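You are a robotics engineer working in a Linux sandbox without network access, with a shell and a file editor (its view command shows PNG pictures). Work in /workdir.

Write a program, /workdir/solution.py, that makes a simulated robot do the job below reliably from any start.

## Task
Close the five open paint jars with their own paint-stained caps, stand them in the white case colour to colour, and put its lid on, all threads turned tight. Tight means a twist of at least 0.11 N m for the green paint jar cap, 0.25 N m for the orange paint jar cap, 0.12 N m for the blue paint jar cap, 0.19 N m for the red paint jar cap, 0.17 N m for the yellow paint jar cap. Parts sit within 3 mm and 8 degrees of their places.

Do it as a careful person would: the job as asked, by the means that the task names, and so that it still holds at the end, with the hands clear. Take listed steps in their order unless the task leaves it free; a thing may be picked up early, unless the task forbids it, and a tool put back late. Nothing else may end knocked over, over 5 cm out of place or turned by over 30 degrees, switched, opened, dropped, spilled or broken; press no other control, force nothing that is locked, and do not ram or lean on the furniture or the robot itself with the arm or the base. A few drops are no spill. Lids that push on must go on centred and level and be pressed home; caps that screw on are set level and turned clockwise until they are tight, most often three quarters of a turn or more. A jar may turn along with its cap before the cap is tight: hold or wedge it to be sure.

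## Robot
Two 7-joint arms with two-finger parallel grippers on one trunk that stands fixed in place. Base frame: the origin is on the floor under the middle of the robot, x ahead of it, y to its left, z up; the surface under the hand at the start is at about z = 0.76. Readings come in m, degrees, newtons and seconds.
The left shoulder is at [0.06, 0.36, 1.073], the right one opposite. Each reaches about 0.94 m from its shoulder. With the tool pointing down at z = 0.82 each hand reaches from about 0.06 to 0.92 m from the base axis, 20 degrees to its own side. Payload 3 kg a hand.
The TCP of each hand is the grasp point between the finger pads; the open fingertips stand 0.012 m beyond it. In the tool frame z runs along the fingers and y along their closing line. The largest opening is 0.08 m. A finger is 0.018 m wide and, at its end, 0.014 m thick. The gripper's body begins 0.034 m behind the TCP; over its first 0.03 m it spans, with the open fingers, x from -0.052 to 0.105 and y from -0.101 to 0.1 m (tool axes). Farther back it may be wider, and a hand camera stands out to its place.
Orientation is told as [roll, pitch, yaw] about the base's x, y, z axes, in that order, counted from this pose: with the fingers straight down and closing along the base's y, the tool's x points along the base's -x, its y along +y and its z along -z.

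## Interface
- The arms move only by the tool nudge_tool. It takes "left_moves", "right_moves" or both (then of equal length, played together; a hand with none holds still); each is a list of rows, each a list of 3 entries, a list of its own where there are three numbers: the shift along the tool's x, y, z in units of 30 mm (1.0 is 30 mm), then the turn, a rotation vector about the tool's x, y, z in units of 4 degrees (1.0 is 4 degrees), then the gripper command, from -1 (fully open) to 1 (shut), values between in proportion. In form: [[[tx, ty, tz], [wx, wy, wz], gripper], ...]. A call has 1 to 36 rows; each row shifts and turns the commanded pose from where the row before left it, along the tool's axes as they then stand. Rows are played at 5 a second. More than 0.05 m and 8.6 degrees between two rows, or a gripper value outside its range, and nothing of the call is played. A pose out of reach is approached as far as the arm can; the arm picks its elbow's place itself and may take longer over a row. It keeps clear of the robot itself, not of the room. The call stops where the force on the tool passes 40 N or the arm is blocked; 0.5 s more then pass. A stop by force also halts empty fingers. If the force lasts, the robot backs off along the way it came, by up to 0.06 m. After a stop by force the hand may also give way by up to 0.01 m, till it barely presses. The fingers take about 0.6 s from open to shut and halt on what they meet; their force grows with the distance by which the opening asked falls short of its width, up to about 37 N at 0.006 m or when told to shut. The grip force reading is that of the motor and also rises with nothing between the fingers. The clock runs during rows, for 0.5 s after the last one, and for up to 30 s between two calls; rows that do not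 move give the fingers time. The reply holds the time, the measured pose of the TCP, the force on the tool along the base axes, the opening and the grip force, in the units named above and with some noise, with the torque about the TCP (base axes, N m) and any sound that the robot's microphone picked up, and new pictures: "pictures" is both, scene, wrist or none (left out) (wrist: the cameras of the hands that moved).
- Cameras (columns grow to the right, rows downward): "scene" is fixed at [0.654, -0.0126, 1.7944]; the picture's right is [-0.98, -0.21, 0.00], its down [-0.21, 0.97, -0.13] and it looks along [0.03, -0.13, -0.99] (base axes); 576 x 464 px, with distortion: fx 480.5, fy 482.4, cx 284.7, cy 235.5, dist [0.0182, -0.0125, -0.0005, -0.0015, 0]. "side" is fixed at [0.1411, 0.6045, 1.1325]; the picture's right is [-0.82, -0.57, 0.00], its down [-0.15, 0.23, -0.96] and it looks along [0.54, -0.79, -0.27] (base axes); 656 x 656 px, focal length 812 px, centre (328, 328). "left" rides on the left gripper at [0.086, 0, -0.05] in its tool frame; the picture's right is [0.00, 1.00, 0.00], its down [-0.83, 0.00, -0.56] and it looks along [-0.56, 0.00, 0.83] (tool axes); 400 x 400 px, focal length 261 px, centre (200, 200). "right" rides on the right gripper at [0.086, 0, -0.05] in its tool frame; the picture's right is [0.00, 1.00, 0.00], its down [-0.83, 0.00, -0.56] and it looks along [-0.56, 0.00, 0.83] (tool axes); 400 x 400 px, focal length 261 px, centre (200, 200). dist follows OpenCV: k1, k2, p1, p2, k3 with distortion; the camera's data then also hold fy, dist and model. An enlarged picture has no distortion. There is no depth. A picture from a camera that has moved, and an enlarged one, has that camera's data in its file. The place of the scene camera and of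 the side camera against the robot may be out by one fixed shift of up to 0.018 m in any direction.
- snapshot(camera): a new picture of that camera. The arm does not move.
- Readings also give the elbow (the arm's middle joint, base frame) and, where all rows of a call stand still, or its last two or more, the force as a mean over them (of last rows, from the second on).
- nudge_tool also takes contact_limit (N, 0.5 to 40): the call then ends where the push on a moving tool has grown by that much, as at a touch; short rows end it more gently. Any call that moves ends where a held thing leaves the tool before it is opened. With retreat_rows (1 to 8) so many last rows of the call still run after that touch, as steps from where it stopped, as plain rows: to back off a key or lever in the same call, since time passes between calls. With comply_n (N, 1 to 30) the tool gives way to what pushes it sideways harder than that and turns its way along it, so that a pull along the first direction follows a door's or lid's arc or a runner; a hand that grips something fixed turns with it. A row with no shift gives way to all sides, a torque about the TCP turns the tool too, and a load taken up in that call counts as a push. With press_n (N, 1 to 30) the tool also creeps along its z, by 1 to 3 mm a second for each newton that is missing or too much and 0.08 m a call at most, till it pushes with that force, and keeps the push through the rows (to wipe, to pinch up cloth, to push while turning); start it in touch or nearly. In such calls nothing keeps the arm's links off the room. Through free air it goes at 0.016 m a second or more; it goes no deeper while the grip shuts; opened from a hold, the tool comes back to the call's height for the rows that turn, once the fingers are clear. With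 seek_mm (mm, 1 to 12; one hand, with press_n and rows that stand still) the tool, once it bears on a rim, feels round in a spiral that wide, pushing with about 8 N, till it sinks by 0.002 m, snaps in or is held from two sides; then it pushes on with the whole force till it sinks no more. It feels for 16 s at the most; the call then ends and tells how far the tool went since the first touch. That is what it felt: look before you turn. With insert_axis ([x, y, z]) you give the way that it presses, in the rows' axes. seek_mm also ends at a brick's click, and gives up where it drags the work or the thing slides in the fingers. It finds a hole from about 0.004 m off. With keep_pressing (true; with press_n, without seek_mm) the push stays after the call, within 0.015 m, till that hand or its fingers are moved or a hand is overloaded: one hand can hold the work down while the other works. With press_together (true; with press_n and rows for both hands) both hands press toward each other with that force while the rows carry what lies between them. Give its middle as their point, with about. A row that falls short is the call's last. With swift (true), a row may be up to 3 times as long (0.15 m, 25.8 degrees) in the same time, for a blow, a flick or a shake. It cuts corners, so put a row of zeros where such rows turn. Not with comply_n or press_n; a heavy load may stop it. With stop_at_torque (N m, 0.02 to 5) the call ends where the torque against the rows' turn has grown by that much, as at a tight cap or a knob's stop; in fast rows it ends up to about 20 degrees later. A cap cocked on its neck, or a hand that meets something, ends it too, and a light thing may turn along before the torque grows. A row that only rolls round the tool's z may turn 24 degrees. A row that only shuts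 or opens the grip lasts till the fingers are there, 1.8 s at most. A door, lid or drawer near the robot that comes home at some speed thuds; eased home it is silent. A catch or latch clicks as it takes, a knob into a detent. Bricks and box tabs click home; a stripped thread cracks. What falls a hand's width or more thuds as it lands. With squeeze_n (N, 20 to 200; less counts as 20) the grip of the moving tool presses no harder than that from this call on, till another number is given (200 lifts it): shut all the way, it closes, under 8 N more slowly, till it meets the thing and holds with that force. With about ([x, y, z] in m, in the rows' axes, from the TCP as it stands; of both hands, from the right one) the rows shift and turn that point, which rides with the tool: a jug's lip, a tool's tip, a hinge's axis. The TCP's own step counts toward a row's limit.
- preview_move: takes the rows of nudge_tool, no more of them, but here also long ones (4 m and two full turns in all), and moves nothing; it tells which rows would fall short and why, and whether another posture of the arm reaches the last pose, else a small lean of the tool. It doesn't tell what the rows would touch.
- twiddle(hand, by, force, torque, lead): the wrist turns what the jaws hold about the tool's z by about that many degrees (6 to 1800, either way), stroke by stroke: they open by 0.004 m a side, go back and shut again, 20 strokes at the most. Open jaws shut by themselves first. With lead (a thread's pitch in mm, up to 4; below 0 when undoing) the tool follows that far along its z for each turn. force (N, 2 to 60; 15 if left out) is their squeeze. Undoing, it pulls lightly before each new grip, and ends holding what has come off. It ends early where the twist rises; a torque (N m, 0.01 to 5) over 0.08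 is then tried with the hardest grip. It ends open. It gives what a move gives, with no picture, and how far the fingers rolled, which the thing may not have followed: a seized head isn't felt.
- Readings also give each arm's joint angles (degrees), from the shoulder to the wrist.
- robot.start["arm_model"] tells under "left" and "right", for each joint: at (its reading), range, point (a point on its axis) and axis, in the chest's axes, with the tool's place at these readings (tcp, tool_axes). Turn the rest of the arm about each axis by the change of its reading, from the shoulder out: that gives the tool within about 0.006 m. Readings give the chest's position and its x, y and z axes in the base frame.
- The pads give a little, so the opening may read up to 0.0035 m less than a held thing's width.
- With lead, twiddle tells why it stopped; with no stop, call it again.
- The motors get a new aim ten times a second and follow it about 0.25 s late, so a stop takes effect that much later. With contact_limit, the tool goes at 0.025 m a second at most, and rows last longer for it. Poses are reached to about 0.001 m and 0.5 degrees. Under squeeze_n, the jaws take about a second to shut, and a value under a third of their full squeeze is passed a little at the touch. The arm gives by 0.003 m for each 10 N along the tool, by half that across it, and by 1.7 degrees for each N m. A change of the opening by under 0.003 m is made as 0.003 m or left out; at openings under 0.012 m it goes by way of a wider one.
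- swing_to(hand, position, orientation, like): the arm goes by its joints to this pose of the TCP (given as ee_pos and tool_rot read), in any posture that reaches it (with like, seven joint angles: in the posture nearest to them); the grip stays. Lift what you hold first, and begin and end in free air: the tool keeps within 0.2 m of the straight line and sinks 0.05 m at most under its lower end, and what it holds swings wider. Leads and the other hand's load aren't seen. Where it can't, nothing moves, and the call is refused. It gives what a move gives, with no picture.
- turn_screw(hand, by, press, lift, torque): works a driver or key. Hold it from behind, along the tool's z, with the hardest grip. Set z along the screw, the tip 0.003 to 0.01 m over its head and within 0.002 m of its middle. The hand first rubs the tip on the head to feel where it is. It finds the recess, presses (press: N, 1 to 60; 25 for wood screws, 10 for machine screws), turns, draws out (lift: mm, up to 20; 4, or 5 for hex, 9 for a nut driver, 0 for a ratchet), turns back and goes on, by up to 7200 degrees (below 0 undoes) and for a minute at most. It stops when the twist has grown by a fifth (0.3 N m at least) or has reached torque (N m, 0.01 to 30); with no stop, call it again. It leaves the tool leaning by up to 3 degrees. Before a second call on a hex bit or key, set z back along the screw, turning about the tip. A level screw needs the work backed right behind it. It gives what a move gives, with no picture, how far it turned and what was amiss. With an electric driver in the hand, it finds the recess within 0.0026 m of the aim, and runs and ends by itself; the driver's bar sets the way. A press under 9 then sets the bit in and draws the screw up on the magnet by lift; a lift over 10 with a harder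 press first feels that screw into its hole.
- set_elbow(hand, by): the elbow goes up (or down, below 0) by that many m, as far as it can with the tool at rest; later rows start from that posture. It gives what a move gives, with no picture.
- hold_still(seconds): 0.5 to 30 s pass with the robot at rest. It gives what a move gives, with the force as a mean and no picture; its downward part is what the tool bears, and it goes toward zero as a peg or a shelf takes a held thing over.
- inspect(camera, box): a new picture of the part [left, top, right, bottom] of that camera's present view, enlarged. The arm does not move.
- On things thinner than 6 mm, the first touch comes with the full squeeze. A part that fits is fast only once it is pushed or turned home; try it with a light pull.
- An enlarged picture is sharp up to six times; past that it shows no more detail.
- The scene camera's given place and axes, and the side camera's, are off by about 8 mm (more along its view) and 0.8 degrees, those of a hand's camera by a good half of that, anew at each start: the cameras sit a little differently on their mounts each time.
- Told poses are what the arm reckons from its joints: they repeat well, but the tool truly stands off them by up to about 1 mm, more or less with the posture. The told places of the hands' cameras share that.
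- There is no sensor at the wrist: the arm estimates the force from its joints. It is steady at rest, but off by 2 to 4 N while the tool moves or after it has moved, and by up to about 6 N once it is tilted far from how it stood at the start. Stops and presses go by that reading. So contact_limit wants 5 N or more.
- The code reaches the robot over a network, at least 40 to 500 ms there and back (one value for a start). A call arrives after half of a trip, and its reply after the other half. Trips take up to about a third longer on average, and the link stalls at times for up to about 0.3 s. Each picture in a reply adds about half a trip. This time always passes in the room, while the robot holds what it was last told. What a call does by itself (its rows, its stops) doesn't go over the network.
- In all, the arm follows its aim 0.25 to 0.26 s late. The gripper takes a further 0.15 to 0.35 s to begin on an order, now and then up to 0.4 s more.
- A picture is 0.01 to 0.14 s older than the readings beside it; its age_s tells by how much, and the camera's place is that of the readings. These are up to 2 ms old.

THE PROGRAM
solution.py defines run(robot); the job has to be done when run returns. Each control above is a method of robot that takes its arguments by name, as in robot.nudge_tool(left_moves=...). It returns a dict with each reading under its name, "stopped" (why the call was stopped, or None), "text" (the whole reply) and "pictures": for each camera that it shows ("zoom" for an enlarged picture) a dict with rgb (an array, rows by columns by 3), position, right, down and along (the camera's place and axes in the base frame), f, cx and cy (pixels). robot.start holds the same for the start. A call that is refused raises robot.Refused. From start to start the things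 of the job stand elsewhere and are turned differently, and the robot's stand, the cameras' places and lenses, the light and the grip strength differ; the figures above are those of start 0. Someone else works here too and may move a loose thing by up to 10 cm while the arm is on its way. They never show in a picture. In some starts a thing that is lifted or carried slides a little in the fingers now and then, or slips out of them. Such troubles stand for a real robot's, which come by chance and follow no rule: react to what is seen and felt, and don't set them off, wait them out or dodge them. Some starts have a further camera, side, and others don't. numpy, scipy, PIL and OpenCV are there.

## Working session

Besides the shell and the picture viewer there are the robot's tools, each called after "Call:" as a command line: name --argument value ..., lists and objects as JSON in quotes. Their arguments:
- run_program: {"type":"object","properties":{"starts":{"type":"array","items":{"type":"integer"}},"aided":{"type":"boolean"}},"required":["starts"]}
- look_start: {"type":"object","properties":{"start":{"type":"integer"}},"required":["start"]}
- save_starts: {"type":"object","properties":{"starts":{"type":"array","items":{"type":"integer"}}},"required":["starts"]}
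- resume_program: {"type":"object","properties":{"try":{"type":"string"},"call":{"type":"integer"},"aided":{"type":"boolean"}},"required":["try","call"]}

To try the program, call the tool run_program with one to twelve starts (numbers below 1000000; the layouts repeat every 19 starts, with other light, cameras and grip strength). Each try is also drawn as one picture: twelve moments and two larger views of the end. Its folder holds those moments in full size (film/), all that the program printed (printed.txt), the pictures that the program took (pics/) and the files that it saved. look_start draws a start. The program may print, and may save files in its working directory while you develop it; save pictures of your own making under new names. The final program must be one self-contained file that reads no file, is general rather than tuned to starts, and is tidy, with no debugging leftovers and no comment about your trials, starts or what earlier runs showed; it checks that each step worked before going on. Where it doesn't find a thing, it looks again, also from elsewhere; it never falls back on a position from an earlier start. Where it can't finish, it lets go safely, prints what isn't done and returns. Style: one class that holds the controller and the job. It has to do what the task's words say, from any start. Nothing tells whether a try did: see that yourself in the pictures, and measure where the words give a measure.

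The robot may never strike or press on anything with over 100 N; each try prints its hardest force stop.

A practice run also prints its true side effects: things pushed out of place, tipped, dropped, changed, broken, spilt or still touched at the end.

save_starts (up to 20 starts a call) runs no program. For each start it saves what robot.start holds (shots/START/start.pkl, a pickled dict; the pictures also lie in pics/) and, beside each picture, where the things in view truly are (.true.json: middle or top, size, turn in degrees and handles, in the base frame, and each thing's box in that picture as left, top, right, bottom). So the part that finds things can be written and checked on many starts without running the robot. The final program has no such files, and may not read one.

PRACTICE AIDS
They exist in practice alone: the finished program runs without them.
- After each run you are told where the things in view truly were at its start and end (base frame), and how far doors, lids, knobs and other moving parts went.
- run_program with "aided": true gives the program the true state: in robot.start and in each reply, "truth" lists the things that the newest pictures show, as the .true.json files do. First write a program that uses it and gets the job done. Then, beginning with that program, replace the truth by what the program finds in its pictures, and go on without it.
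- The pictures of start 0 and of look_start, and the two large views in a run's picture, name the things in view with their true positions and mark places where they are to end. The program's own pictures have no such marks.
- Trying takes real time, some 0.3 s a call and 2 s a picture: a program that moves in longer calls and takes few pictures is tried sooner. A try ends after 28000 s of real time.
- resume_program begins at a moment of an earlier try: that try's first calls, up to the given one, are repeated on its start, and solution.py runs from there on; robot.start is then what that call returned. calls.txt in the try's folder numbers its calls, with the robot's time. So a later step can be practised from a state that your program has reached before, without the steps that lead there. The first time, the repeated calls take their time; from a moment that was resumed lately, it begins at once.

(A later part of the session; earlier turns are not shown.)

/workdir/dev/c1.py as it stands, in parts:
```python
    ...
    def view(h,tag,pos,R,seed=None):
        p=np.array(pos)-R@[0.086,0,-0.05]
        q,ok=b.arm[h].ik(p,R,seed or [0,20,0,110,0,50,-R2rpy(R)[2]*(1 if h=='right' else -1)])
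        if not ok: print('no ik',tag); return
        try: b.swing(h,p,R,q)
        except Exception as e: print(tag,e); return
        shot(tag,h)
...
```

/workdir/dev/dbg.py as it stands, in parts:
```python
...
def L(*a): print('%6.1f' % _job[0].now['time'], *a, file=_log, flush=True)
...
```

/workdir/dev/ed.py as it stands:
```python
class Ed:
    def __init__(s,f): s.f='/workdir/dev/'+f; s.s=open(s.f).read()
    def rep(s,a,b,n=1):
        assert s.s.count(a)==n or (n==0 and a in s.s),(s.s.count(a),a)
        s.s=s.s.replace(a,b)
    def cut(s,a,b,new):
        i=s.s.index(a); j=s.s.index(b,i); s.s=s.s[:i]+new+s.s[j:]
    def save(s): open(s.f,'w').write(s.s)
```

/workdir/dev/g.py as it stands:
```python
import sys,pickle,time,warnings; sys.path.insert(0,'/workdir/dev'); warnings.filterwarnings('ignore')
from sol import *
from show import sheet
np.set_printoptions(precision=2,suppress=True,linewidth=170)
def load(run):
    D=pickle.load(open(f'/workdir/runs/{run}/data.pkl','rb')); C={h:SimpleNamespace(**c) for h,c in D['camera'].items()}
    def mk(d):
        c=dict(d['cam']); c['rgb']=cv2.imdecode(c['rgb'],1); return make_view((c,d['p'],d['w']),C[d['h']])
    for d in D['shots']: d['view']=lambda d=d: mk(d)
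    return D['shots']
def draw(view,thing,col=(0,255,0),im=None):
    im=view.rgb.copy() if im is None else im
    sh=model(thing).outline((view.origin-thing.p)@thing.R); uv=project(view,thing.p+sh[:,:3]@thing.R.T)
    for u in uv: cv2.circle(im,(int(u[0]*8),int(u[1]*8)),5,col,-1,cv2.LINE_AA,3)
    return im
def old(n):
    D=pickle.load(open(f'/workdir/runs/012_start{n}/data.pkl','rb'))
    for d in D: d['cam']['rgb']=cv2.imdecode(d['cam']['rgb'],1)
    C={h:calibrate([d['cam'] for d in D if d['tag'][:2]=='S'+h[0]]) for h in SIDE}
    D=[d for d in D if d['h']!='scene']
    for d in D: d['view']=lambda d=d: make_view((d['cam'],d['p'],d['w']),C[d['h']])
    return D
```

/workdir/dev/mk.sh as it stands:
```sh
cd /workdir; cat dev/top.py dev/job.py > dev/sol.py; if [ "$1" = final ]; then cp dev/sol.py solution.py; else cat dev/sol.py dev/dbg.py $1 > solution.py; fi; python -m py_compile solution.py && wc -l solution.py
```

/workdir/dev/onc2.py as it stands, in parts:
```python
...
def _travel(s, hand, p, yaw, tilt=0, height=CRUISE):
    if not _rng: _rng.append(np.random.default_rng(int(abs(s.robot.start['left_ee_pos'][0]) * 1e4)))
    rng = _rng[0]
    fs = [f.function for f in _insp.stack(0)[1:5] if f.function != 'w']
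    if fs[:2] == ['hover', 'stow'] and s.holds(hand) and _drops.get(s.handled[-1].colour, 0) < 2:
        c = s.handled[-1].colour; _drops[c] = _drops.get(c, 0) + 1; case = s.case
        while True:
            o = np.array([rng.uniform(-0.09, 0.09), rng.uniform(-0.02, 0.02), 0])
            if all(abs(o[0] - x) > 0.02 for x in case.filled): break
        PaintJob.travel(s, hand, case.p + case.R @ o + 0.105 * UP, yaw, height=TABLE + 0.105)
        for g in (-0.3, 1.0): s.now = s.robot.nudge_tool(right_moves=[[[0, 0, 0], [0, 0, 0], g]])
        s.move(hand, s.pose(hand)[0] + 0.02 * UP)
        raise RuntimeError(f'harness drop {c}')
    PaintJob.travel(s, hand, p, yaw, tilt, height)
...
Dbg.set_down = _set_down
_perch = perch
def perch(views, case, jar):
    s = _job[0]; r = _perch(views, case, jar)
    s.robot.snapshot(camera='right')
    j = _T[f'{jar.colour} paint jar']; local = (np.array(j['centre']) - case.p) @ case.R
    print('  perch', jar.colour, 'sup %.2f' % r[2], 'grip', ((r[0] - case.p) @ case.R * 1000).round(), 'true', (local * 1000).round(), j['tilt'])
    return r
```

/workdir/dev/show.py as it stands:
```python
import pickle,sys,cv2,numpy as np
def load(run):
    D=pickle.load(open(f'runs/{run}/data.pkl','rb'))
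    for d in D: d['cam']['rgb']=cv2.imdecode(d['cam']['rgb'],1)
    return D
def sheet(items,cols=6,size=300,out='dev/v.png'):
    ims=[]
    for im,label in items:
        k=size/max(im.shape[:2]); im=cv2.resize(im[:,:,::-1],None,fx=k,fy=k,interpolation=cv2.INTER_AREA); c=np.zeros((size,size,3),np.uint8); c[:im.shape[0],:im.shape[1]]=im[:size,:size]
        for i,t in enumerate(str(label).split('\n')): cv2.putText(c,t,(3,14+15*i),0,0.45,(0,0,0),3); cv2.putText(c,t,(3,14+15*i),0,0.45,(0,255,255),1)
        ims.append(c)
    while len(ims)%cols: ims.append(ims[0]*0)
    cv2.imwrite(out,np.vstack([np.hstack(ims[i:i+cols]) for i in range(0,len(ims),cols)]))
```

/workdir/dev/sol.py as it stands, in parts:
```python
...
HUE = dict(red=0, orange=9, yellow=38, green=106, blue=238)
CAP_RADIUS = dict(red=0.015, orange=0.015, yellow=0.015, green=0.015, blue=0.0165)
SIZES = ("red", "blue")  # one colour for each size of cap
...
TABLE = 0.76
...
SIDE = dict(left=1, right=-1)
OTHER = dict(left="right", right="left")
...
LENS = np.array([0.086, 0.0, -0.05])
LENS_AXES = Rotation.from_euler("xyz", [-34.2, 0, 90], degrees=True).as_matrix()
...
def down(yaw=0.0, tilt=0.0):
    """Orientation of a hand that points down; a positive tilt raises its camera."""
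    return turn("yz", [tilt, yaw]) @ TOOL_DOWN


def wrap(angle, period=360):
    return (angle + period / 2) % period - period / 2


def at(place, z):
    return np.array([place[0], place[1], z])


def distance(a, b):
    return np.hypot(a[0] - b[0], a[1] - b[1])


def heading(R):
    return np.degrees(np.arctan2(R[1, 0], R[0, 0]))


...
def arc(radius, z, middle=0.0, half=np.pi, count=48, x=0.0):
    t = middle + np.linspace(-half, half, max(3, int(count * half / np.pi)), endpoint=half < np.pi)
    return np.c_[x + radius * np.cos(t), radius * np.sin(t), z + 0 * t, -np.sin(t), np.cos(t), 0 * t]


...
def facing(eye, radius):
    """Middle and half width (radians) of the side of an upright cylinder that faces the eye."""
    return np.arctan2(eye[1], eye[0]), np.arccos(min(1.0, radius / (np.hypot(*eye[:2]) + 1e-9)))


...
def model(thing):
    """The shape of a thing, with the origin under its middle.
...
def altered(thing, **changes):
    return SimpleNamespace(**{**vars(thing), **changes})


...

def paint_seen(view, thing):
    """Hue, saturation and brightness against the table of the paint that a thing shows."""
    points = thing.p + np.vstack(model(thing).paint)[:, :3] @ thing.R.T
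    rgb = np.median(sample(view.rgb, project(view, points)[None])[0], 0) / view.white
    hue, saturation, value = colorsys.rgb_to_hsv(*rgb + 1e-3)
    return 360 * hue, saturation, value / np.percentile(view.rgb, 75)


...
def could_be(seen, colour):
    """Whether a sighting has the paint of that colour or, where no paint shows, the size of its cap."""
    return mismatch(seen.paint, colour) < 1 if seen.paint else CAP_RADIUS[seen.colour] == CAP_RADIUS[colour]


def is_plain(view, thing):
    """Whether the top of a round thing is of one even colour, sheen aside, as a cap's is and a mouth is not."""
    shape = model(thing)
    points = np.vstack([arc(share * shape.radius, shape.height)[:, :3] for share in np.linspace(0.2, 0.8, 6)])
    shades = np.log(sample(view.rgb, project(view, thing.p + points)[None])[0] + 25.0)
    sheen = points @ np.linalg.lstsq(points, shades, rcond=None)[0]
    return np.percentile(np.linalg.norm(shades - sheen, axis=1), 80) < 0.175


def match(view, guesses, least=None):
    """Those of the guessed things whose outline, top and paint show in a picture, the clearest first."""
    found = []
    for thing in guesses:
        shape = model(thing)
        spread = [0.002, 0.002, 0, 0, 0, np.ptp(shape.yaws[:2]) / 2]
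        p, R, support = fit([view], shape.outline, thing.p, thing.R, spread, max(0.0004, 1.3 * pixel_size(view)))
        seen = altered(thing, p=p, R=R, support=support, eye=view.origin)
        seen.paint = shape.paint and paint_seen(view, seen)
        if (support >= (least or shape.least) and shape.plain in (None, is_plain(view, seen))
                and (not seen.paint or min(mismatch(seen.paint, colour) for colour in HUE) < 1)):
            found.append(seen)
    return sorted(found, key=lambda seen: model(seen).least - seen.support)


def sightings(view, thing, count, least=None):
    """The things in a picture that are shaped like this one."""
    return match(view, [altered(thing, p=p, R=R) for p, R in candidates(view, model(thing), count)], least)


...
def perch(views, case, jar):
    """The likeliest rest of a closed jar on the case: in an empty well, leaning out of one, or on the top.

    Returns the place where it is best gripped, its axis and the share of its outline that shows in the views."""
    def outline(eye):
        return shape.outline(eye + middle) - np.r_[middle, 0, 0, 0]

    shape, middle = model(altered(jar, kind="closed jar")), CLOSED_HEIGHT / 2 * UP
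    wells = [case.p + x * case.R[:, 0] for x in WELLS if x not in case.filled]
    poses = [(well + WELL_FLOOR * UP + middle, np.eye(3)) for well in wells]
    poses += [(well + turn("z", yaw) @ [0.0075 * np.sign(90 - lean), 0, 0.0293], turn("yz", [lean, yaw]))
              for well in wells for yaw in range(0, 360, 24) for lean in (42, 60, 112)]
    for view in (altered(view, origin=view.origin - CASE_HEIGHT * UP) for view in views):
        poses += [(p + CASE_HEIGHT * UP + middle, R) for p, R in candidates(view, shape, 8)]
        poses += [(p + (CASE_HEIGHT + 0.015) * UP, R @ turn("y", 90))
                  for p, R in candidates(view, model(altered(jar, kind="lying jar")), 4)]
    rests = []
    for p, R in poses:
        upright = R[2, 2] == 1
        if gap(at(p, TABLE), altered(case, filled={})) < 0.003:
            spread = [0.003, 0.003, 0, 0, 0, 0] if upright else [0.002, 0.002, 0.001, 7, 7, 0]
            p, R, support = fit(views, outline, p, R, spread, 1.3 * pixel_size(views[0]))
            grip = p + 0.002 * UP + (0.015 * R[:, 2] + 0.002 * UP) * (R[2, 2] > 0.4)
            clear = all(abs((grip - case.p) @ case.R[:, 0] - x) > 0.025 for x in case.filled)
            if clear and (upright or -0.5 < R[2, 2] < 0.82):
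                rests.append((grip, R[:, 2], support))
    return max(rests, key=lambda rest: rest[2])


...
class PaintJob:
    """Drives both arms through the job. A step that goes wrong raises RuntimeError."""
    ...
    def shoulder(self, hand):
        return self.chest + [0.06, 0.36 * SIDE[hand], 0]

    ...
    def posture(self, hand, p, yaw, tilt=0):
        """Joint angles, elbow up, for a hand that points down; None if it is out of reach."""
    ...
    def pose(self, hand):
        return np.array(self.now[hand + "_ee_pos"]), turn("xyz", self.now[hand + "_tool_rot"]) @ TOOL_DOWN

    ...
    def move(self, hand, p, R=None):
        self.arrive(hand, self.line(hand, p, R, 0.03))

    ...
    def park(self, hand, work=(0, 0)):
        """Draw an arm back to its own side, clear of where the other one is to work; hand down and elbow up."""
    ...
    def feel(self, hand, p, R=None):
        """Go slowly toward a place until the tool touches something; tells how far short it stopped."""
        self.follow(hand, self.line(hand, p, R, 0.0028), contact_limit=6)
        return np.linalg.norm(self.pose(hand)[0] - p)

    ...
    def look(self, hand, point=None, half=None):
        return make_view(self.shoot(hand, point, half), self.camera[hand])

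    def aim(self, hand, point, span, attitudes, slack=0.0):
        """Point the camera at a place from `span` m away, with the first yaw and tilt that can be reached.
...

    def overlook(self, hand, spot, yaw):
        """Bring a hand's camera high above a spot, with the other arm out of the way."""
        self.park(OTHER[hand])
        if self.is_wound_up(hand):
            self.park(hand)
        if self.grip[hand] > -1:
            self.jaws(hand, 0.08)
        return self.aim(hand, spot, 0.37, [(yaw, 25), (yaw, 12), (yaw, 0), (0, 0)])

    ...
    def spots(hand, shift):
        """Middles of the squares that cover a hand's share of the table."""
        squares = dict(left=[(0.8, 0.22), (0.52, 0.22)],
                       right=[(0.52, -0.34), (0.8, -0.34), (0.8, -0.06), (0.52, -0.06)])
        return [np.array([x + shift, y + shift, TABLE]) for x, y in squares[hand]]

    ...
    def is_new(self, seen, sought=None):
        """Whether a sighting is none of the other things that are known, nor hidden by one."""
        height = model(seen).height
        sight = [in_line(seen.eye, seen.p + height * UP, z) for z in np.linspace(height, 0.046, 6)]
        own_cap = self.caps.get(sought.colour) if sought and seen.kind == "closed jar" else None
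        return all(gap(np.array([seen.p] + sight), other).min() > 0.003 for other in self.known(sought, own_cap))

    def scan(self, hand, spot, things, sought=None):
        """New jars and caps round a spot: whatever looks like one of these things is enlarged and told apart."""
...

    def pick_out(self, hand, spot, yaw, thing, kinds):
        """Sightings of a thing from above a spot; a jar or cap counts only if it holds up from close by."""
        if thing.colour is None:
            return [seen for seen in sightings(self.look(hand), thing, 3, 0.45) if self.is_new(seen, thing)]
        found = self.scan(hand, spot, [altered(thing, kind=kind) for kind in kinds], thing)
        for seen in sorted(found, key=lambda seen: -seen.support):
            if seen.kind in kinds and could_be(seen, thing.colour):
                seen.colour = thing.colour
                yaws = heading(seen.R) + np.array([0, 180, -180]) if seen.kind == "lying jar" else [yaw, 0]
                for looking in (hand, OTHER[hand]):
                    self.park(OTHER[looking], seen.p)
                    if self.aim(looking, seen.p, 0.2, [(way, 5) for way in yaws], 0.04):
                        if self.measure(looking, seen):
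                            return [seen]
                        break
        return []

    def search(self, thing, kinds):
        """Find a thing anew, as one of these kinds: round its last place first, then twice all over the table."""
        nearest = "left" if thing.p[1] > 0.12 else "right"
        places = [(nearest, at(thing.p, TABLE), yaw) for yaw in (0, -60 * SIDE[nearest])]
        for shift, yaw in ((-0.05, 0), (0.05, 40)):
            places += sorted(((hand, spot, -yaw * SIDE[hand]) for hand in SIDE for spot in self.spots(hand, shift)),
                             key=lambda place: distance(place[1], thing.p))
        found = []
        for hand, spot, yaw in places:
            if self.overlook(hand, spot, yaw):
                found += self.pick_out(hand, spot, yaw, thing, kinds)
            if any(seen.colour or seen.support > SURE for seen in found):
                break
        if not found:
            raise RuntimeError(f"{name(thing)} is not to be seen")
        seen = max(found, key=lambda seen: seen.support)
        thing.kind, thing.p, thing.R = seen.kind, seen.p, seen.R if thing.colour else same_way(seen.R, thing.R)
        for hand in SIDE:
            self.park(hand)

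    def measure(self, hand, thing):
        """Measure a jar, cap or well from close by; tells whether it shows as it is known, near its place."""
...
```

View /workdir/dev/v.png

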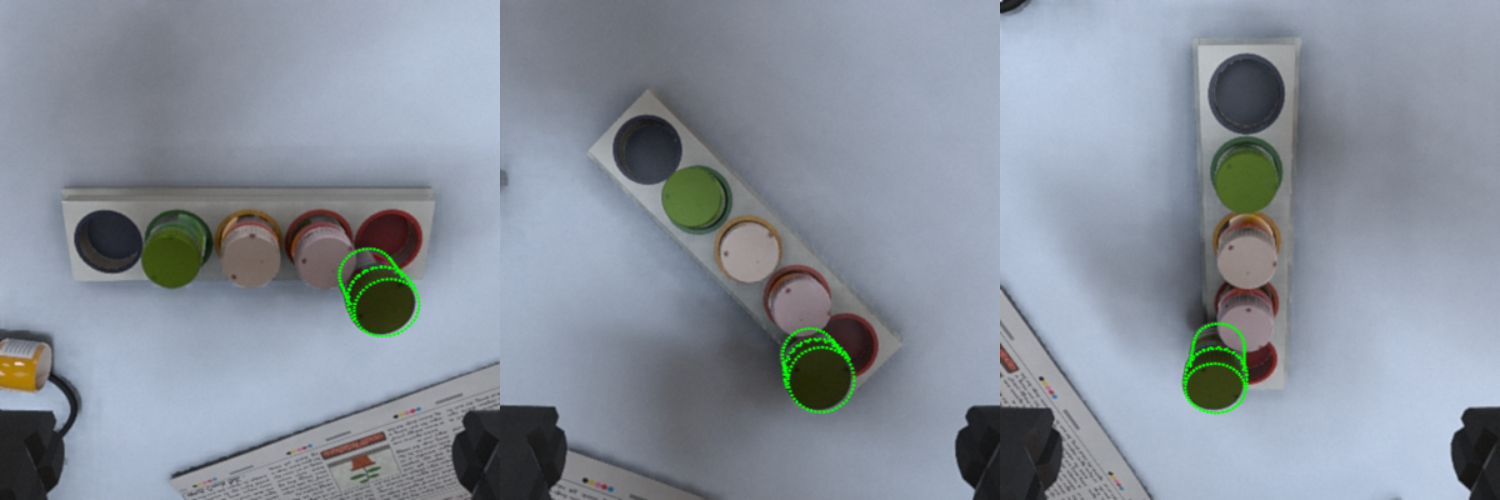

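```bash
cd /workdir/dev; cat > ed16.py <<'EOF'
from ed import Ed
e=Ed('top.py')
e.rep('''            clear = all(abs((grip - case.p) @ case.R[:, 0] - x) > 0.025 for x in case.filled)
''','''            clear = all(np.hypot(*((grip - case.p) @ case.R - [x, 0, 0.04])[::2]) > 0.025 for x in case.filled)
''')
e.rep('''def paint_seen(view, thing):
    """Hue, saturation and brightness against the table of the paint that a thing shows."""
    points = thing.p + np.vstack(model(thing).paint)[:, :3] @ thing.R.T
''','''def paint_seen(view, thing, places=None):
    """Hue, saturation and brightness against the table of the paint that a thing shows."""
    points = thing.p + np.vstack(places or model(thing).paint)[:, :3] @ thing.R.T
''')
e.rep('''def is_plain(view, thing):''','''def colour_under_cap(view, jar, colours):
    """The one of these colours that is nearest to the paint behind the glass at a closed jar's shoulder."""
    middle, _ = facing(view.origin - jar.p, 0.015)
    hue, _, _ = paint_seen(view, jar, [arc(0.0145, z, middle, 0.7) for z in (0.0235, 0.0245, 0.0255)])
    return min(colours, key=lambda colour: abs(wrap(hue - HUE[colour] - GLASS_TINT)))


def is_plain(view, thing):''')
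e.rep('''CAP_RADIUS = dict(''','''GLASS_TINT = -3.8  # degrees of hue
CAP_RADIUS = dict(''')
e.save()
e=Ed('job.py')
e.rep('''    def overlook(self, hand, spot, yaw):''','''    def overlook(self, hand, spot, yaw, tilt=25):''')
e.rep('''[(yaw, 25), (yaw, 12), (yaw, 0), (0, 0)])''','''[(yaw, tilt), (yaw, 12), (yaw, 0), (0, 0), (-170 * SIDE[hand], 0)])''')
e.rep('''        return [np.array([x + shift, y + shift, TABLE]) for x, y in squares[hand]]''','''        return [at(np.add(square, shift), TABLE) for square in squares[hand]]''')
e.cut('    def pick_out(self','        found = []\n        for hand, spot, yaw in places','''    def holds_up(self, hand, seen, yaw):
        """Whether a sighting of a jar or cap holds up from close by; the other hand looks if this one can't."""
        yaws = heading(seen.R) + np.array([0, 180, -180]) if seen.kind == "lying jar" else [yaw, 0]
        for hand in (hand, OTHER[hand]):
            self.park(OTHER[hand], seen.p)
            if self.aim(hand, seen.p, 0.2, [(way, 5) for way in yaws], 0.04):
                break
        else:
            return False
        if not self.measure(hand, seen):
            return False
        alike = [colour for colour in self.jars if CAP_RADIUS[colour] == CAP_RADIUS[seen.colour]
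                 and (colour == seen.colour or colour not in self.caps)]
        return seen.kind != "closed jar" or colour_under_cap(self.look(hand, seen.p, 0.05), seen, alike) == seen.colour

    def pick_out(self, hand, spot, yaw, thing, kinds):
        """Sightings of a thing, as one of these kinds, from above a spot."""
        if thing.colour is None:
            return [seen for seen in sightings(self.look(hand), thing, 3, 0.45) if self.is_new(seen, thing)]
        found = self.scan(hand, spot, [altered(thing, kind=kind) for kind in kinds], thing)
        for seen in sorted(found, key=lambda seen: -seen.support):
            if seen.kind in kinds and could_be(seen, thing.colour):
                seen.colour = thing.colour
                if self.holds_up(hand, seen, yaw):
                    return [seen]
        return []

    def search(self, thing, kinds):
        """Find a thing anew, as one of these kinds: round its last place first, then in sweeps over the table."""
        nearest = "left" if thing.p[1] > 0.12 else "right"
        places = [(nearest, at(thing.p, TABLE), 0, 25), (nearest, at(thing.p, TABLE), -60 * SIDE[nearest], 12)]
        for shift, yaw, tilt in ((-0.05, 0, 25), ((-0.22, 0), 170, 12), (0.05, 40, 25), ((-0.17, 0.12), 0, 12)):
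            sweep = [(hand, spot, -yaw * SIDE[hand], tilt) for hand in SIDE for spot in self.spots(hand, shift)]
            places += sorted(sweep, key=lambda place: distance(place[1], thing.p))
''')
e.rep('''        for hand, spot, yaw in places:
            if self.overlook(hand, spot, yaw):''','''        for hand, spot, yaw, tilt in places:
            if self.overlook(hand, spot, yaw, tilt):''')
e.save()
EOF
python ed16.py; cat top.py job.py > sol.py; cat > r2.py <<'EOF'
from g import *
import glob
st=pickle.load(open(sorted(glob.glob('/workdir/shots/*/start.pkl'))[0],'rb'))
j=PaintJob(SimpleNamespace(start=st))
for shift, yaw0, tilt0 in ((-0.05, 0, 25), ((-0.22, 0), 170, 12), (0.05, 40, 25), ((-0.17, 0.12), 0, 12)):
  for hand in SIDE:
    for spot in j.spots(hand,shift):
        yaw=-yaw0*SIDE[hand]; r=None
        for y,t in [(yaw, tilt0), (yaw, 12), (yaw, 0), (0, 0), (-170 * SIDE[hand], 0)]:
            p=spot-down(y,t)@(0.37*LENS_AXES[:,2]+LENS)
            if j.posture(hand,p,y,t) is not None: r=(y,t,p); break
        print(hand,spot[:2],r)
EOF
python r2.py; awk 'length>120{print FILENAME": "FNR}' top.py job.py
```

```text
left [0.75 0.17] (0, 12, array([0.68, 0.17, 1.04]))
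left [0.47 0.17] (0, 25, array([0.47, 0.17, 1.04]))
right [ 0.47 -0.39] (0, 25, array([ 0.47, -0.39,  1.04]))
right [ 0.75 -0.39] (0, 12, array([ 0.68, -0.39,  1.04]))
right [ 0.75 -0.11] (0, 12, array([ 0.68, -0.11,  1.04]))
right [ 0.47 -0.11] (0, 25, array([ 0.47, -0.11,  1.04]))
left [0.58 0.22] (-170, 12, array([0.65, 0.23, 1.04]))
left [0.3  0.22] (-170, 12, array([0.37, 0.23, 1.04]))
right [ 0.3  -0.34] (170, 0, array([ 0.42, -0.36,  1.02]))
right [ 0.58 -0.34] (170, 12, array([ 0.65, -0.35,  1.04]))
right [ 0.58 -0.06] (170, 12, array([ 0.65, -0.07,  1.04]))
right [ 0.3  -0.06] (170, 12, array([ 0.37, -0.07,  1.04]))
left [0.85 0.27] (-40, 0, array([0.76, 0.35, 1.02]))
left [0.57 0.27] (-40, 25, array([0.57, 0.27, 1.04]))
right [ 0.57 -0.29] (40, 25, array([ 0.57, -0.29,  1.04]))
right [ 0.85 -0.29] (40, 12, array([ 0.8 , -0.33,  1.04]))
right [ 0.85 -0.01] (40, 0, array([ 0.76, -0.09,  1.02]))
right [ 0.57 -0.01] (40, 25, array([ 0.57, -0.01,  1.04]))
left [0.63 0.34] (0, 12, array([0.56, 0.34, 1.04]))
left [0.35 0.34] (0, 12, array([0.28, 0.34, 1.04]))
right [ 0.35 -0.22] (0, 12, array([ 0.28, -0.22,  1.04]))
right [ 0.63 -0.22] (0, 12, array([ 0.56, -0.22,  1.04]))
right [0.63 0.06] (0, 12, array([0.56, 0.06, 1.04]))
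right [0.35 0.06] (0, 12, array([0.28, 0.06, 1.04]))
```

```bash
cd /workdir/dev; python - <<'EOF'
from ed import Ed
e=Ed('job.py')
e.rep(''', (0.05, 40, 25), ((-0.17, 0.12), 0, 12)):''',''', (0.05, 40, 25)):''')
e.save()
e=Ed('onc2.py')
e.rep("""    print('  perch', jar.colour,""","""    L('  perch', jar.colour,""")
e.rep("""        raise RuntimeError(f'harness drop {c}')""","""        raise RuntimeError(f'harness drop {c}')""")
e.rep("_drops.get(s.handled[-1].colour, 0) < 2","_drops.get(s.handled[-1].colour, 0) < 1")
e.rep("""_perch = perch""","""_cuc = colour_under_cap
def colour_under_cap(view, jar, colours):
    r = _cuc(view, jar, colours); L('  band', jar.colour, '->', r, colours)
    if r != jar.colour: print('  band', jar.colour, '->', r)
    return r
_perch = perch""")
e.save()
EOF
cd ..; sh dev/mk.sh dev/onc2.py
```

```text
1715 solution.py
```

Call:
run_program --starts '[30016,20009,30008,20001,30013,20005]' --aided true

```text
start 30016: the program ran to its end; ended at 1987 s after 1115 calls; force stops 0; side effects: none; picture: runs/041_start30016/film.png
truly, at the start (base frame, m): paint case middle [0.462, -0.072, 0.769], turned -118.0 degrees; red paint jar middle [0.565, -0.036, 0.779], turned -90.0 degrees; orange paint jar middle [0.565, -0.172, 0.779], turned -90.0 degrees; yellow paint jar middle [0.565, 0.032, 0.779], turned -90.0 degrees; green paint jar middle [0.565, 0.1, 0.779], turned -90.0 degrees; blue paint jar middle [0.565, -0.104, 0.779], turned -90.0 degrees; paint case lid middle [0.56, 0.195, 0.782], turned -179.0 degrees; red paint jar cap middle [0.758, -0.302, 0.766], turned -90.0 degrees; orange paint jar cap middle [0.784, -0.252, 0.766], turned -90.0 degrees; yellow paint jar cap middle [0.758, -0.235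, 0.766], turned -90.0 degrees; green paint jar cap middle [0.788, -0.283, 0.766], turned -90.0 degrees; blue paint jar cap middle [0.815, -0.264, 0.766], turned -90.0 degrees; glue gun trigger middle [0.601, -0.332, 0.78], slid to -0.0 (shut 0.0, open 0.014); glue gun middle [0.616, -0.316, 0.782], turned 7.0 degrees; glue gun stand middle [0.68, -0.335, 0.79], turned to 0.0 degrees (shut 0.0, open 80.0); toy wheel middle [0.684, -0.138, 0.763], turned -90.0 degrees
truly, at the end (base frame, m): paint case middle [0.478, -0.073, 0.769], turned -119.0 degrees; red paint jar middle [0.514, -0.006, 0.783], turned -48.0 degrees; orange paint jar middle [0.496, -0.04, 0.783], turned -165.0 degrees; yellow paint jar middle [0.479, -0.073, 0.783], turned 37.0 degrees; green paint jar middle [0.461, -0.107, 0.783], turned 39.0 degrees; blue paint jar middle [0.442, -0.141, 0.783], turned 13.0 degrees; paint case lid middle [0.478, -0.074, 0.788], turned -119.0 degrees; red paint jar cap middle [0.514, -0.006, 0.799], turned -178.0 degrees; orange paint jar cap middle [0.496, -0.04, 0.799], turned -69.0 degrees; yellow paint jar cap middle [0.479, -0.073, 0.799], turned -75.0 degrees; green paint jar cap middle [0.461, -0.107, 0.799], turned -99.0 degrees; blue paint jar cap middle [0.442, -0.141, 0.799], turned -155.0 degrees; sponge middle [0.51, 0.34, 0.776]; glue gun middle [0.616, -0.316, 0.782], turned 7.0 degrees; glue gun trigger middle [0.601, -0.332, 0.78], slid to -0.0 (shut 0.0, open 0.014); sanding block middle [0.515, 0.52, 0.775], turned -96.0 degrees
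truly, parts that move: glue gun trigger slides from 0 (shut) to 14 (open) mm: -0 at the start, -0 to -0 on the way, -0 at the end; glue gun stand turns from 0 (shut) to 80 (open) degrees: 0 at the start, 0 to 0 on the way, 0 at the end; rear axle turns from 0 (shut) to 360 (open) degrees: 0 at the start, 0 to 0 on the way, 0 at the end; steel box lid turns from 0 (shut) to 105 (open) degrees: -0 at the start, -0 to -0 on the way, -0 at the end; front axle turns from 0 (shut) to 360 (open) degrees: 0 at the start, 0 to 0 on the way, 0 at the end
harness block [ 0.4696 -0.0569  0.8025]
418 s: something stands where the right hand was to put its part
1022 s: harness drop near the shoulder red
1263 s: harness drop red
1390 s: harness drop orange
1592 s: harness drop yellow
1715 s: harness drop green
1840 s: harness drop blue
Done: the jars are closed tight, in the case and under the lid.

start 20009: the program ran to its end; ended at 1760 s after 957 calls; force stops 0; side effects: none; picture: runs/041_start20009/film.png
truly, at the start (base frame, m): paint case middle [0.464, -0.063, 0.769], turned -83.0 degrees; red paint jar middle [0.565, -0.036, 0.779], turned -90.0 degrees; orange paint jar middle [0.565, -0.172, 0.779], turned -90.0 degrees; yellow paint jar middle [0.565, 0.032, 0.779], turned -90.0 degrees; green paint jar middle [0.565, 0.1, 0.779], turned -90.0 degrees; blue paint jar middle [0.573, -0.091, 0.779], turned -91.0 degrees; paint case lid middle [0.486, 0.161, 0.782], turned -103.0 degrees; red paint jar cap middle [0.758, -0.302, 0.766], turned -90.0 degrees; orange paint jar cap middle [0.784, -0.252, 0.766], turned -90.0 degrees; yellow paint jar cap middle [0.758, -0.235, 0.766], turned -90.0 degrees; green paint jar cap middle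 [0.788, -0.283, 0.766], turned -90.0 degrees; blue paint jar cap middle [0.82, -0.255, 0.766], turned -91.0 degrees; glue gun trigger middle [0.601, -0.332, 0.78], slid to -0.0 (shut 0.0, open 0.014); glue gun middle [0.617, -0.316, 0.782], turned 7.0 degrees; wooden plaque middle [0.63, 0.345, 0.766], turned -86.0 degrees; glue gun stand middle [0.68, -0.335, 0.79], turned to 0.0 degrees (shut 0.0, open 80.0)
truly, at the end (base frame, m): paint case middle [0.467, -0.06, 0.769], turned -85.0 degrees; red paint jar middle [0.459, 0.015, 0.783], turned -144.0 degrees; orange paint jar middle [0.464, -0.023, 0.783], turned 51.0 degrees; yellow paint jar middle [0.467, -0.06, 0.783], turned 41.0 degrees; green paint jar middle [0.471, -0.098, 0.783], turned 55.0 degrees; blue paint jar middle [0.474, -0.136, 0.783], turned 55.0 degrees; paint case lid middle [0.468, -0.061, 0.788], turned -85.0 degrees; red paint jar cap middle [0.459, 0.015, 0.799], turned 80.0 degrees; orange paint jar cap middle [0.464, -0.023, 0.799], turned 0.0 degrees; yellow paint jar cap middle [0.467, -0.06, 0.799], turned -29.0 degrees; green paint jar cap middle [0.471, -0.098, 0.799], turned -72.0 degrees; blue paint jar cap middle [0.474, -0.136, 0.799], turned -25.0 degrees; sponge middle [0.51, 0.34, 0.776]; glue gun middle [0.617, -0.316, 0.782], turned 7.0 degrees; glue gun trigger middle [0.601, -0.332, 0.78], slid to -0.0 (shut 0.0, open 0.014); sanding block middle [0.515, 0.52, 0.775], turned -96.0 degrees
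truly, parts that move: glue gun trigger slides from 0 (shut) to 14 (open) mm: -0 at the start, -0 to -0 on the way, -0 at the end; glue gun stand turns from 0 (shut) to 80 (open) degrees: 0 at the start, 0 to 0 on the way, 0 at the end; rear axle turns from 0 (shut) to 360 (open) degrees: 0 at the start, 0 to 0 on the way, 0 at the end; steel box lid turns from 0 (shut) to 105 (open) degrees: -0 at the start, -0 to -0 on the way, -0 at the end; front axle turns from 0 (shut) to 360 (open) degrees: 0 at the start, 0 to 0 on the way, 0 at the end
harness block [0.4865 0.1617 0.8035]
384 s: something stands where the right hand was to put its part
973 s: the fingers met something beside the red closed jar
1040 s: harness drop red
1233 s: harness drop orange
1359 s: harness drop yellow
1482 s: harness drop green
1605 s: harness drop blue
Done: the jars are closed tight, in the case and under the lid.

start 30008: the program ran to its end; ended at 2083 s after 1053 calls; force stops 1, the hardest at 40 N; side effects: none; picture: runs/041_start30008/film.png
truly, at the start (base frame, m): paint case middle [0.465, -0.12, 0.769], turned -76.0 degrees; red paint jar middle [0.565, -0.086, 0.779], turned -90.0 degrees; orange paint jar middle [0.565, -0.222, 0.779], turned -90.0 degrees; yellow paint jar middle [0.565, -0.018, 0.779], turned -90.0 degrees; green paint jar middle [0.565, 0.05, 0.779], turned -90.0 degrees; blue paint jar middle [0.565, -0.154, 0.779], turned -90.0 degrees; paint case lid middle [0.473, 0.114, 0.782], turned -92.0 degrees; red paint jar cap middle [0.758, -0.352, 0.766], turned -90.0 degrees; orange paint jar cap middle [0.784, -0.302, 0.766], turned -90.0 degrees; yellow paint jar cap middle [0.758, -0.285, 0.766], turned -90.0 degrees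; green paint jar cap middle [0.788, -0.333, 0.766], turned -90.0 degrees; blue paint jar cap middle [0.815, -0.314, 0.766], turned -90.0 degrees; glue gun trigger middle [0.601, -0.382, 0.78], slid to -0.0 (shut 0.0, open 0.014); glue gun middle [0.616, -0.366, 0.782], turned 7.0 degrees; glue gun stand middle [0.68, -0.385, 0.79], turned to 0.0 degrees (shut 0.0, open 80.0); mixing cup middle [0.76, 0.24, 0.776], turned -90.0 degrees
truly, at the end (base frame, m): paint case middle [0.476, -0.114, 0.769], turned -76.0 degrees; red paint jar middle [0.457, -0.041, 0.783], turned -19.0 degrees; orange paint jar middle [0.467, -0.077, 0.783], turned 129.0 degrees; yellow paint jar middle [0.477, -0.113, 0.783], turned 67.0 degrees; green paint jar middle [0.485, -0.15, 0.783], turned 70.0 degrees; blue paint jar middle [0.495, -0.186, 0.783], turned 82.0 degrees; paint case lid middle [0.476, -0.113, 0.788], turned -76.0 degrees; red paint jar cap middle [0.457, -0.041, 0.799], turned -161.0 degrees; orange paint jar cap middle [0.467, -0.077, 0.799], turned 35.0 degrees; yellow paint jar cap middle [0.477, -0.113, 0.799], turned -49.0 degrees; green paint jar cap middle [0.485, -0.15, 0.799], turned -60.0 degrees; blue paint jar cap middle [0.495, -0.186, 0.799], turned -87.0 degrees; sponge middle [0.51, 0.29, 0.776]; sanding block middle [0.515, 0.47, 0.775], turned -96.0 degrees; glue gun middle [0.616, -0.366, 0.782], turned 7.0 degrees; glue gun trigger middle [0.601, -0.382, 0.78], slid to -0.0 (shut 0.0, open 0.014)
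truly, parts that move: glue gun trigger slides from 0 (shut) to 14 (open) mm: -0 at the start, -0 to -0 on the way, -0 at the end; glue gun stand turns from 0 (shut) to 80 (open) degrees: 0 at the start, 0 to 0 on the way, 0 at the end; rear axle turns from 0 (shut) to 360 (open) degrees: 0 at the start, 0 to 0 on the way, 0 at the end; steel box lid turns from 0 (shut) to 105 (open) degrees: -0 at the start, -0 to -0 on the way, -0 at the end
harness block [0.475  0.1042 0.8022]
403 s: something stands where the right hand was to put its part
1142 s: harness drop near the shoulder red
1292 s: harness drop red
1482 s: harness drop orange
1617 s: harness drop yellow
1765 s: harness drop green
1904 s: harness drop blue
Done: the jars are closed tight, in the case and under the lid.

start 20001: the program ran to its end; ended at 2228 s after 1052 calls; force stops 0; side effects: none; picture: runs/041_start20001/film.png
truly, at the start (base frame, m): paint case middle [0.459, -0.055, 0.769], turned -99.0 degrees; red paint jar middle [0.565, 0.014, 0.779], turned -90.0 degrees; orange paint jar middle [0.565, -0.122, 0.779], turned -90.0 degrees; yellow paint jar middle [0.565, 0.082, 0.779], turned -90.0 degrees; green paint jar middle [0.565, 0.15, 0.779], turned -90.0 degrees; blue paint jar middle [0.578, -0.047, 0.779], turned -89.0 degrees; paint case lid middle [0.461, 0.217, 0.782], turned -85.0 degrees; red paint jar cap middle [0.758, -0.252, 0.766], turned -90.0 degrees; orange paint jar cap middle [0.784, -0.202, 0.766], turned -90.0 degrees; yellow paint jar cap middle [0.758, -0.185, 0.766], turned -90.0 degrees; green paint jar cap middle [0.788, -0.233, 0.766], turned -90.0 degrees; blue paint jar cap middle [0.83, -0.203, 0.766], turned -89.0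 degrees; glue gun stand middle [0.68, -0.285, 0.79], turned to 0.0 degrees (shut 0.0, open 80.0); glue gun trigger middle [0.601, -0.282, 0.78], slid to -0.0 (shut 0.0, open 0.014); glue gun middle [0.616, -0.266, 0.782], turned 7.0 degrees; clay saucer middle [0.701, -0.306, 0.767], turned -90.0 degrees
truly, at the end (base frame, m): paint case middle [0.47, -0.068, 0.769], turned -94.0 degrees; red paint jar middle [0.476, 0.008, 0.783], turned 5.0 degrees; orange paint jar middle [0.473, -0.03, 0.783], turned 38.0 degrees; yellow paint jar middle [0.471, -0.067, 0.783], turned 24.0 degrees; green paint jar middle [0.468, -0.106, 0.783], turned -81.0 degrees; blue paint jar middle [0.465, -0.144, 0.783], turned 27.0 degrees; paint case lid middle [0.47, -0.068, 0.788], turned -94.0 degrees; red paint jar cap middle [0.476, 0.008, 0.799], turned -33.0 degrees; orange paint jar cap middle [0.473, -0.03, 0.799], turned -98.0 degrees; yellow paint jar cap middle [0.471, -0.067, 0.799], turned -40.0 degrees; green paint jar cap middle [0.468, -0.106, 0.799], turned 160.0 degrees; blue paint jar cap middle [0.465, -0.144, 0.799], turned -47.0 degrees; sponge middle [0.51, 0.39, 0.776]; glue gun middle [0.616, -0.266, 0.782], turned 7.0 degrees; rear axle middle [0.558, -0.477, 0.772], turned to 0.0 degrees (shut 0.0, open 360.0); glue gun trigger middle [0.601, -0.282, 0.78], slid to -0.0 (shut 0.0, open 0.014)
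truly, parts that move: glue gun stand turns from 0 (shut) to 80 (open) degrees: 0 at the start, 0 to 0 on the way, 0 at the end; glue gun trigger slides from 0 (shut) to 14 (open) mm: -0 at the start, -0 to -0 on the way, -0 at the end; front axle turns from 0 (shut) to 360 (open) degrees: 0 at the start, 0 to 0 on the way, 0 at the end; steel box lid turns from 0 (shut) to 105 (open) degrees: -0 at the start, -0 to -0 on the way, -0 at the end; rear axle turns from 0 (shut) to 360 (open) degrees: 0 at the start, 0 to 0 on the way, 0 at the end
harness block [ 0.4607 -0.039   0.8026]
432 s: something stands where the right hand was to put its part
1079 s: harness drop near the shoulder red
1201 s: harness drop red
1411 s: harness drop orange
1564 s: harness drop yellow
1713 s: harness drop green
1834 s: the right hand was stopped: stopped in row 5 (right hand): the held thing left the tool; the commanded pose is now the measured one
2041 s: harness drop blue
Done: the jars are closed tight, in the case and under the lid.

start 30013: the program ran to its end; ended at 1805 s after 1034 calls; force stops 0; side effects: none; picture: runs/041_start30013/film.png
truly, at the start (base frame, m): paint case middle [0.453, -0.094, 0.769], turned -107.0 degrees; red paint jar middle [0.565, -0.036, 0.779], turned -90.0 degrees; orange paint jar middle [0.565, -0.172, 0.779], turned -90.0 degrees; yellow paint jar middle [0.565, 0.032, 0.779], turned -90.0 degrees; green paint jar middle [0.565, 0.1, 0.779], turned -90.0 degrees; blue paint jar middle [0.565, -0.104, 0.779], turned -90.0 degrees; paint case lid middle [0.451, 0.139, 0.782], turned -75.0 degrees; red paint jar cap middle [0.758, -0.302, 0.766], turned -90.0 degrees; orange paint jar cap middle [0.784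, -0.252, 0.766], turned -90.0 degrees; yellow paint jar cap middle [0.758, -0.235, 0.766], turned -90.0 degrees; green paint jar cap middle [0.788, -0.283, 0.766], turned -90.0 degrees; blue paint jar cap middle [0.815, -0.264, 0.766], turned -90.0 degrees; glue gun trigger middle [0.601, -0.332, 0.78], slid to -0.0 (shut 0.0, open 0.014); glue gun middle [0.616, -0.316, 0.782], turned 7.0 degrees; glue gun stand middle [0.68, -0.335, 0.79], turned to 0.0 degrees (shut 0.0, open 80.0); wooden plaque middle [0.63, 0.345, 0.766], turned -86.0 degrees
truly, at the end (base frame, m): paint case middle [0.441, -0.086, 0.769], turned -111.0 degrees; red paint jar middle [0.468, -0.015, 0.783], turned 60.0 degrees; orange paint jar middle [0.455, -0.05, 0.783], turned 11.0 degrees; yellow paint jar middle [0.441, -0.085, 0.783], turned 48.0 degrees; green paint jar middle [0.427, -0.122, 0.783], turned 10.0 degrees; blue paint jar middle [0.414, -0.158, 0.783], turned 16.0 degrees; paint case lid middle [0.441, -0.086, 0.788], turned -111.0 degrees; red paint jar cap middle [0.468, -0.015, 0.799], turned 32.0 degrees; orange paint jar cap middle [0.455, -0.05, 0.799], turned -76.0 degrees; yellow paint jar cap middle [0.441, -0.085, 0.799], turned -64.0 degrees; green paint jar cap middle [0.427, -0.122, 0.799], turned -117.0 degrees; blue paint jar cap middle [0.414, -0.158, 0.799], turned -137.0 degrees; sponge middle [0.51, 0.34, 0.776]; glue gun middle [0.616, -0.316, 0.782], turned 7.0 degrees; glue gun trigger middle [0.601, -0.332, 0.78], slid to -0.0 (shut 0.0, open 0.014); sanding block middle [0.515, 0.52, 0.775], turned -96.0 degrees
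truly, parts that move: glue gun trigger slides from 0 (shut) to 14 (open) mm: -0 at the start, -0 to -0 on the way, -0 at the end; glue gun stand turns from 0 (shut) to 80 (open) degrees: 0 at the start, 0 to 0 on the way, 0 at the end; rear axle turns from 0 (shut) to 360 (open) degrees: 0 at the start, 0 to 0 on the way, 0 at the end; steel box lid turns from 0 (shut) to 105 (open) degrees: -0 at the start, -0 to -0 on the way, -0 at the end; front axle turns from 0 (shut) to 360 (open) degrees: 0 at the start, 0 to 0 on the way, 0 at the end
harness block [0.4518 0.1394 0.8027]
407 s: something stands where the right hand was to put its part
982 s: harness drop near the shoulder red
1153 s: harness drop red
1277 s: harness drop orange
1405 s: harness drop yellow
1522 s: harness drop green
1651 s: harness drop blue
Done: the jars are closed tight, in the case and under the lid.

start 20005: the program ran to its end; ended at 2089 s after 1074 calls; force stops 0; side effects: none; picture: runs/041_start20005/film.png
truly, at the start (base frame, m): paint case middle [0.519, -0.122, 0.769], turned -107.0 degrees; red paint jar middle [0.615, -0.086, 0.779], turned -90.0 degrees; orange paint jar middle [0.615, -0.222, 0.779], turned -90.0 degrees; yellow paint jar middle [0.615, -0.018, 0.779], turned -90.0 degrees; green paint jar middle [0.615, 0.05, 0.779], turned -90.0 degrees; blue paint jar middle [0.615, -0.154, 0.779], turned -90.0 degrees; paint case lid middle [0.525, 0.161, 0.782], turned -176.0 degrees; red paint jar cap middle [0.808, -0.352, 0.766], turned -90.0 degrees; orange paint jar cap middle [0.834, -0.302, 0.766], turned -90.0 degrees; yellow paint jar cap middle [0.808, -0.285, 0.766], turned -90.0 degrees; green paint jar cap middle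 [0.838, -0.333, 0.766], turned -90.0 degrees; blue paint jar cap middle [0.865, -0.314, 0.766], turned -90.0 degrees; glue gun trigger middle [0.651, -0.382, 0.78], slid to -0.0 (shut 0.0, open 0.014); glue gun middle [0.667, -0.366, 0.782], turned 7.0 degrees; sponge middle [0.56, 0.29, 0.776]; glue gun stand middle [0.73, -0.385, 0.79], turned to 0.0 degrees (shut 0.0, open 80.0)
truly, at the end (base frame, m): paint case middle [0.528, -0.121, 0.769], turned -101.0 degrees; red paint jar middle [0.543, -0.046, 0.783], turned -5.0 degrees; orange paint jar middle [0.534, -0.083, 0.783], turned 38.0 degrees; yellow paint jar middle [0.527, -0.121, 0.783], turned -114.0 degrees; green paint jar middle [0.521, -0.159, 0.783], turned 44.0 degrees; blue paint jar middle [0.513, -0.195, 0.783], turned 36.0 degrees; paint case lid middle [0.528, -0.121, 0.788], turned -101.0 degrees; red paint jar cap middle [0.543, -0.046, 0.799], turned -40.0 degrees; orange paint jar cap middle [0.534, -0.083, 0.799], turned -58.0 degrees; yellow paint jar cap middle [0.527, -0.121, 0.799], turned 128.0 degrees; green paint jar cap middle [0.521, -0.159, 0.799], turned 20.0 degrees; blue paint jar cap middle [0.513, -0.195, 0.799], turned -46.0 degrees; sponge middle [0.56, 0.29, 0.776]; sanding block middle [0.565, 0.47, 0.775], turned -96.0 degrees; glue gun middle [0.667, -0.366, 0.782], turned 7.0 degrees; glue gun trigger middle [0.651, -0.382, 0.78], slid to -0.0 (shut 0.0, open 0.014)
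truly, parts that move: glue gun trigger slides from 0 (shut) to 14 (open) mm: -0 at the start, -0 to -0 on the way, -0 at the end; glue gun stand turns from 0 (shut) to 80 (open) degrees: 0 at the start, 0 to 0 on the way, 0 at the end; rear axle turns from 0 (shut) to 360 (open) degrees: 0 at the start, 0 to 0 on the way, 0 at the end; steel box lid turns from 0 (shut) to 105 (open) degrees: -0 at the start, -0 to -0 on the way, -0 at the end
harness block [0.5277 0.1622 0.8029]
388 s: something stands where the right hand was to put its part
1010 s: harness drop near the shoulder red
1279 s: harness drop red
1423 s: harness drop orange
1557 s: harness drop yellow
1776 s: harness drop green
1919 s: harness drop blue
Done: the jars are closed tight, in the case and under the lid.
```

```bash
cd /workdir; grep -v "fit perch" runs/041_start30008/log.txt | grep -B8 -A8 "STOP" | cut -c1-260 | head -60; echo; grep -h "SOUND" runs/041_*/log.txt | cut -c1-140; grep -h "band" runs/041_*/log.txt | awk '{print $3,$4,$5}' | sort | uniq -c
```

```text
 799.1 MAKE_ROOM call 418 blue open jar [ 0.5656 -0.1562] 0 [0.2, 43.8, 3.4, 76.6, -5.8, 50.1, -164.4]
 799.1 TURN_OVER call 418 blue cap, mouth up [ 0.8153 -0.3135] 0 50 10 [0.2, 43.8, 3.4, 76.6, -5.8, 50.1, -164.4]
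 808.2   measure blue cap, mouth up [ 0.815  -0.3137] 0 [-0.3 -0.3  0. ] [0.72, 0.72, 0.47] 
 814.0   feel take<turn_over<close_j right short 1.4 [ 0.8143 -0.3138  0.7762] False
 815.9   clasp right 0.033 0.0315 17.2
 832.6   fit measure_aloft moved [ 1.4 -2.1  0.6] turn [ 0.7  0.  -0.7] sup 0.78
 836.3   feel hand_over<turn_over<cl left short 0.5 [ 0.3918 -0.0104  0.9154] False
 838.7   clasp left 0.033 0.0315 17.5
 850.9 STOP 441 feel<feel<set_down<_set_down<hand_over<turn_over<close_jar<close_jars stopped in row 22 (left hand): the force on the tool passed its limit at 40 N (the readings are from after the stop); the commanded pose is now the measured one
 856.0   feel set_down<_set_down<han left short 5.5 [ 0.3597 -0.01    0.7725] True
 864.1 SCREW_ON call 445 blue open jar [ 0.5656 -0.1562] 0 blue cap [ 0.36 -0.01] 0 150 [0.7, -25.5, -0.8, 159.4, -0.2, 46.1, -70.0]
 868.8   measure blue cap [ 0.3574 -0.0092] 0 [-2.6  0.8  0. ] [0.75, 0.75] 
 874.5   feel take<screw_on<close_ja right short 0.7 [ 0.3568 -0.0096  0.7734] False
 876.4   clasp right 0.033 0.0312 29.2
 879.4   measure blue open jar [ 0.5643 -0.1528] 0 [-1.3  3.3  0. ] [0.73, 0.73, 0.32, 0.32] 
 879.4   fit measure_aloft moved [0.1 0.1 0.1] turn [0.3 1.8 0. ] sup 0.92
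 879.4   load [-0.1  0.1  0. ]

      6 blue -> blue
      7 green -> green
      6 orange -> orange
      9 red -> red
      8 yellow -> yellow
```

```bash
cd /workdir; sed -n 436,447p runs/041_start30008/calls.txt | cut -c1-420; grep -h "feel set_down" runs/041_*/log.txt | awk '{print $3,$4,$6,$(NF-1),$NF}' | sed 's/<_set_down//' | sort | awk '{k=$1" "$2; n[k]++; s[k]=s[k]" "$3} END{for(k in n) print k, n[k], s[k]}' | cut -c1-420
```

```text
436 840.0 s nudge_tool
437 841.5 s nudge_tool
438 844.8 s swing_to
439 849.5 s swing_to
440 850.9 s nudge_tool
441 856.0 s nudge_tool
442 857.4 s nudge_tool
443 858.5 s nudge_tool
444 863.1 s nudge_tool
445 864.1 s nudge_tool
446 865.1 s nudge_tool
447 868.8 s nudge_tool
set_down<tig right 36  35.2 35.5 35.7 35.8 35.9 35.9 36.0 36.0 36.1 36.2 36.2 36.2 36.3 36.4 36.5 36.5 36.6 36.7 36.7 37.6 37.9 38.0 38.1 38.4 53.1 53.1 54.6 54.6 79.6 79.6 79.7 79.9 80.2 80.2 80.2 80.2
set_down<mak left 4  32.6 33.0 33.1 33.9
set_down<sta right 3  25.1 25.2 25.3
set_down<han left 37  35.5 35.9 36.2 36.4 36.9 37.6 38.1 4.9 5.2 5.5 5.6 5.8 5.9 5.9 6.1 6.6 6.6 6.8 6.8 6.8 6.9 6.9 7.3 7.4 7.5 7.5 7.5 7.5 7.8 7.9 8.1 8.6 8.9 8.9 8.9 9.2 9.3
set_down<cle right 6  35.0 35.4 35.6 36.0 36.2 36.7
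set_down<sta left 1  8.0
set_down<lif right 30  31.2 31.2 32.0 32.0 32.1 32.4 32.4 32.5 32.5 32.5 32.6 32.7 32.9 33.1 33.1 33.2 33.3 33.8 33.9 34.0 34.0 34.3 34.4 36.7 37.0 37.1 38.8 39.5 39.6 39.9
```

```bash
cd /workdir; cat > dev/sd.py <<'EOF'

def run(robot):
    j = _job[0] = PaintJob.__new__(PaintJob)
    j.robot, j.now, j.grip = robot, robot.start, dict(left=1.0, right=-1.0)
    top, R = j.pose('left'); print(top, robot.start['left_wrist_force'])
    for floor in (0.007, 0.007, 0.007, 0.009, 0.009, 0.009, 0.011, 0.002, 0.002, 0.002):
        j.feel('left', at(top, TABLE + floor), R)
        print(floor, j.pose('left')[0], j.now['left_wrist_force'], (j.now['stopped'] or '')[:110])
        j.move('left', top, R)
EOF
sh dev/mk.sh dev/sd.py
```

```text
1675 solution.py
```

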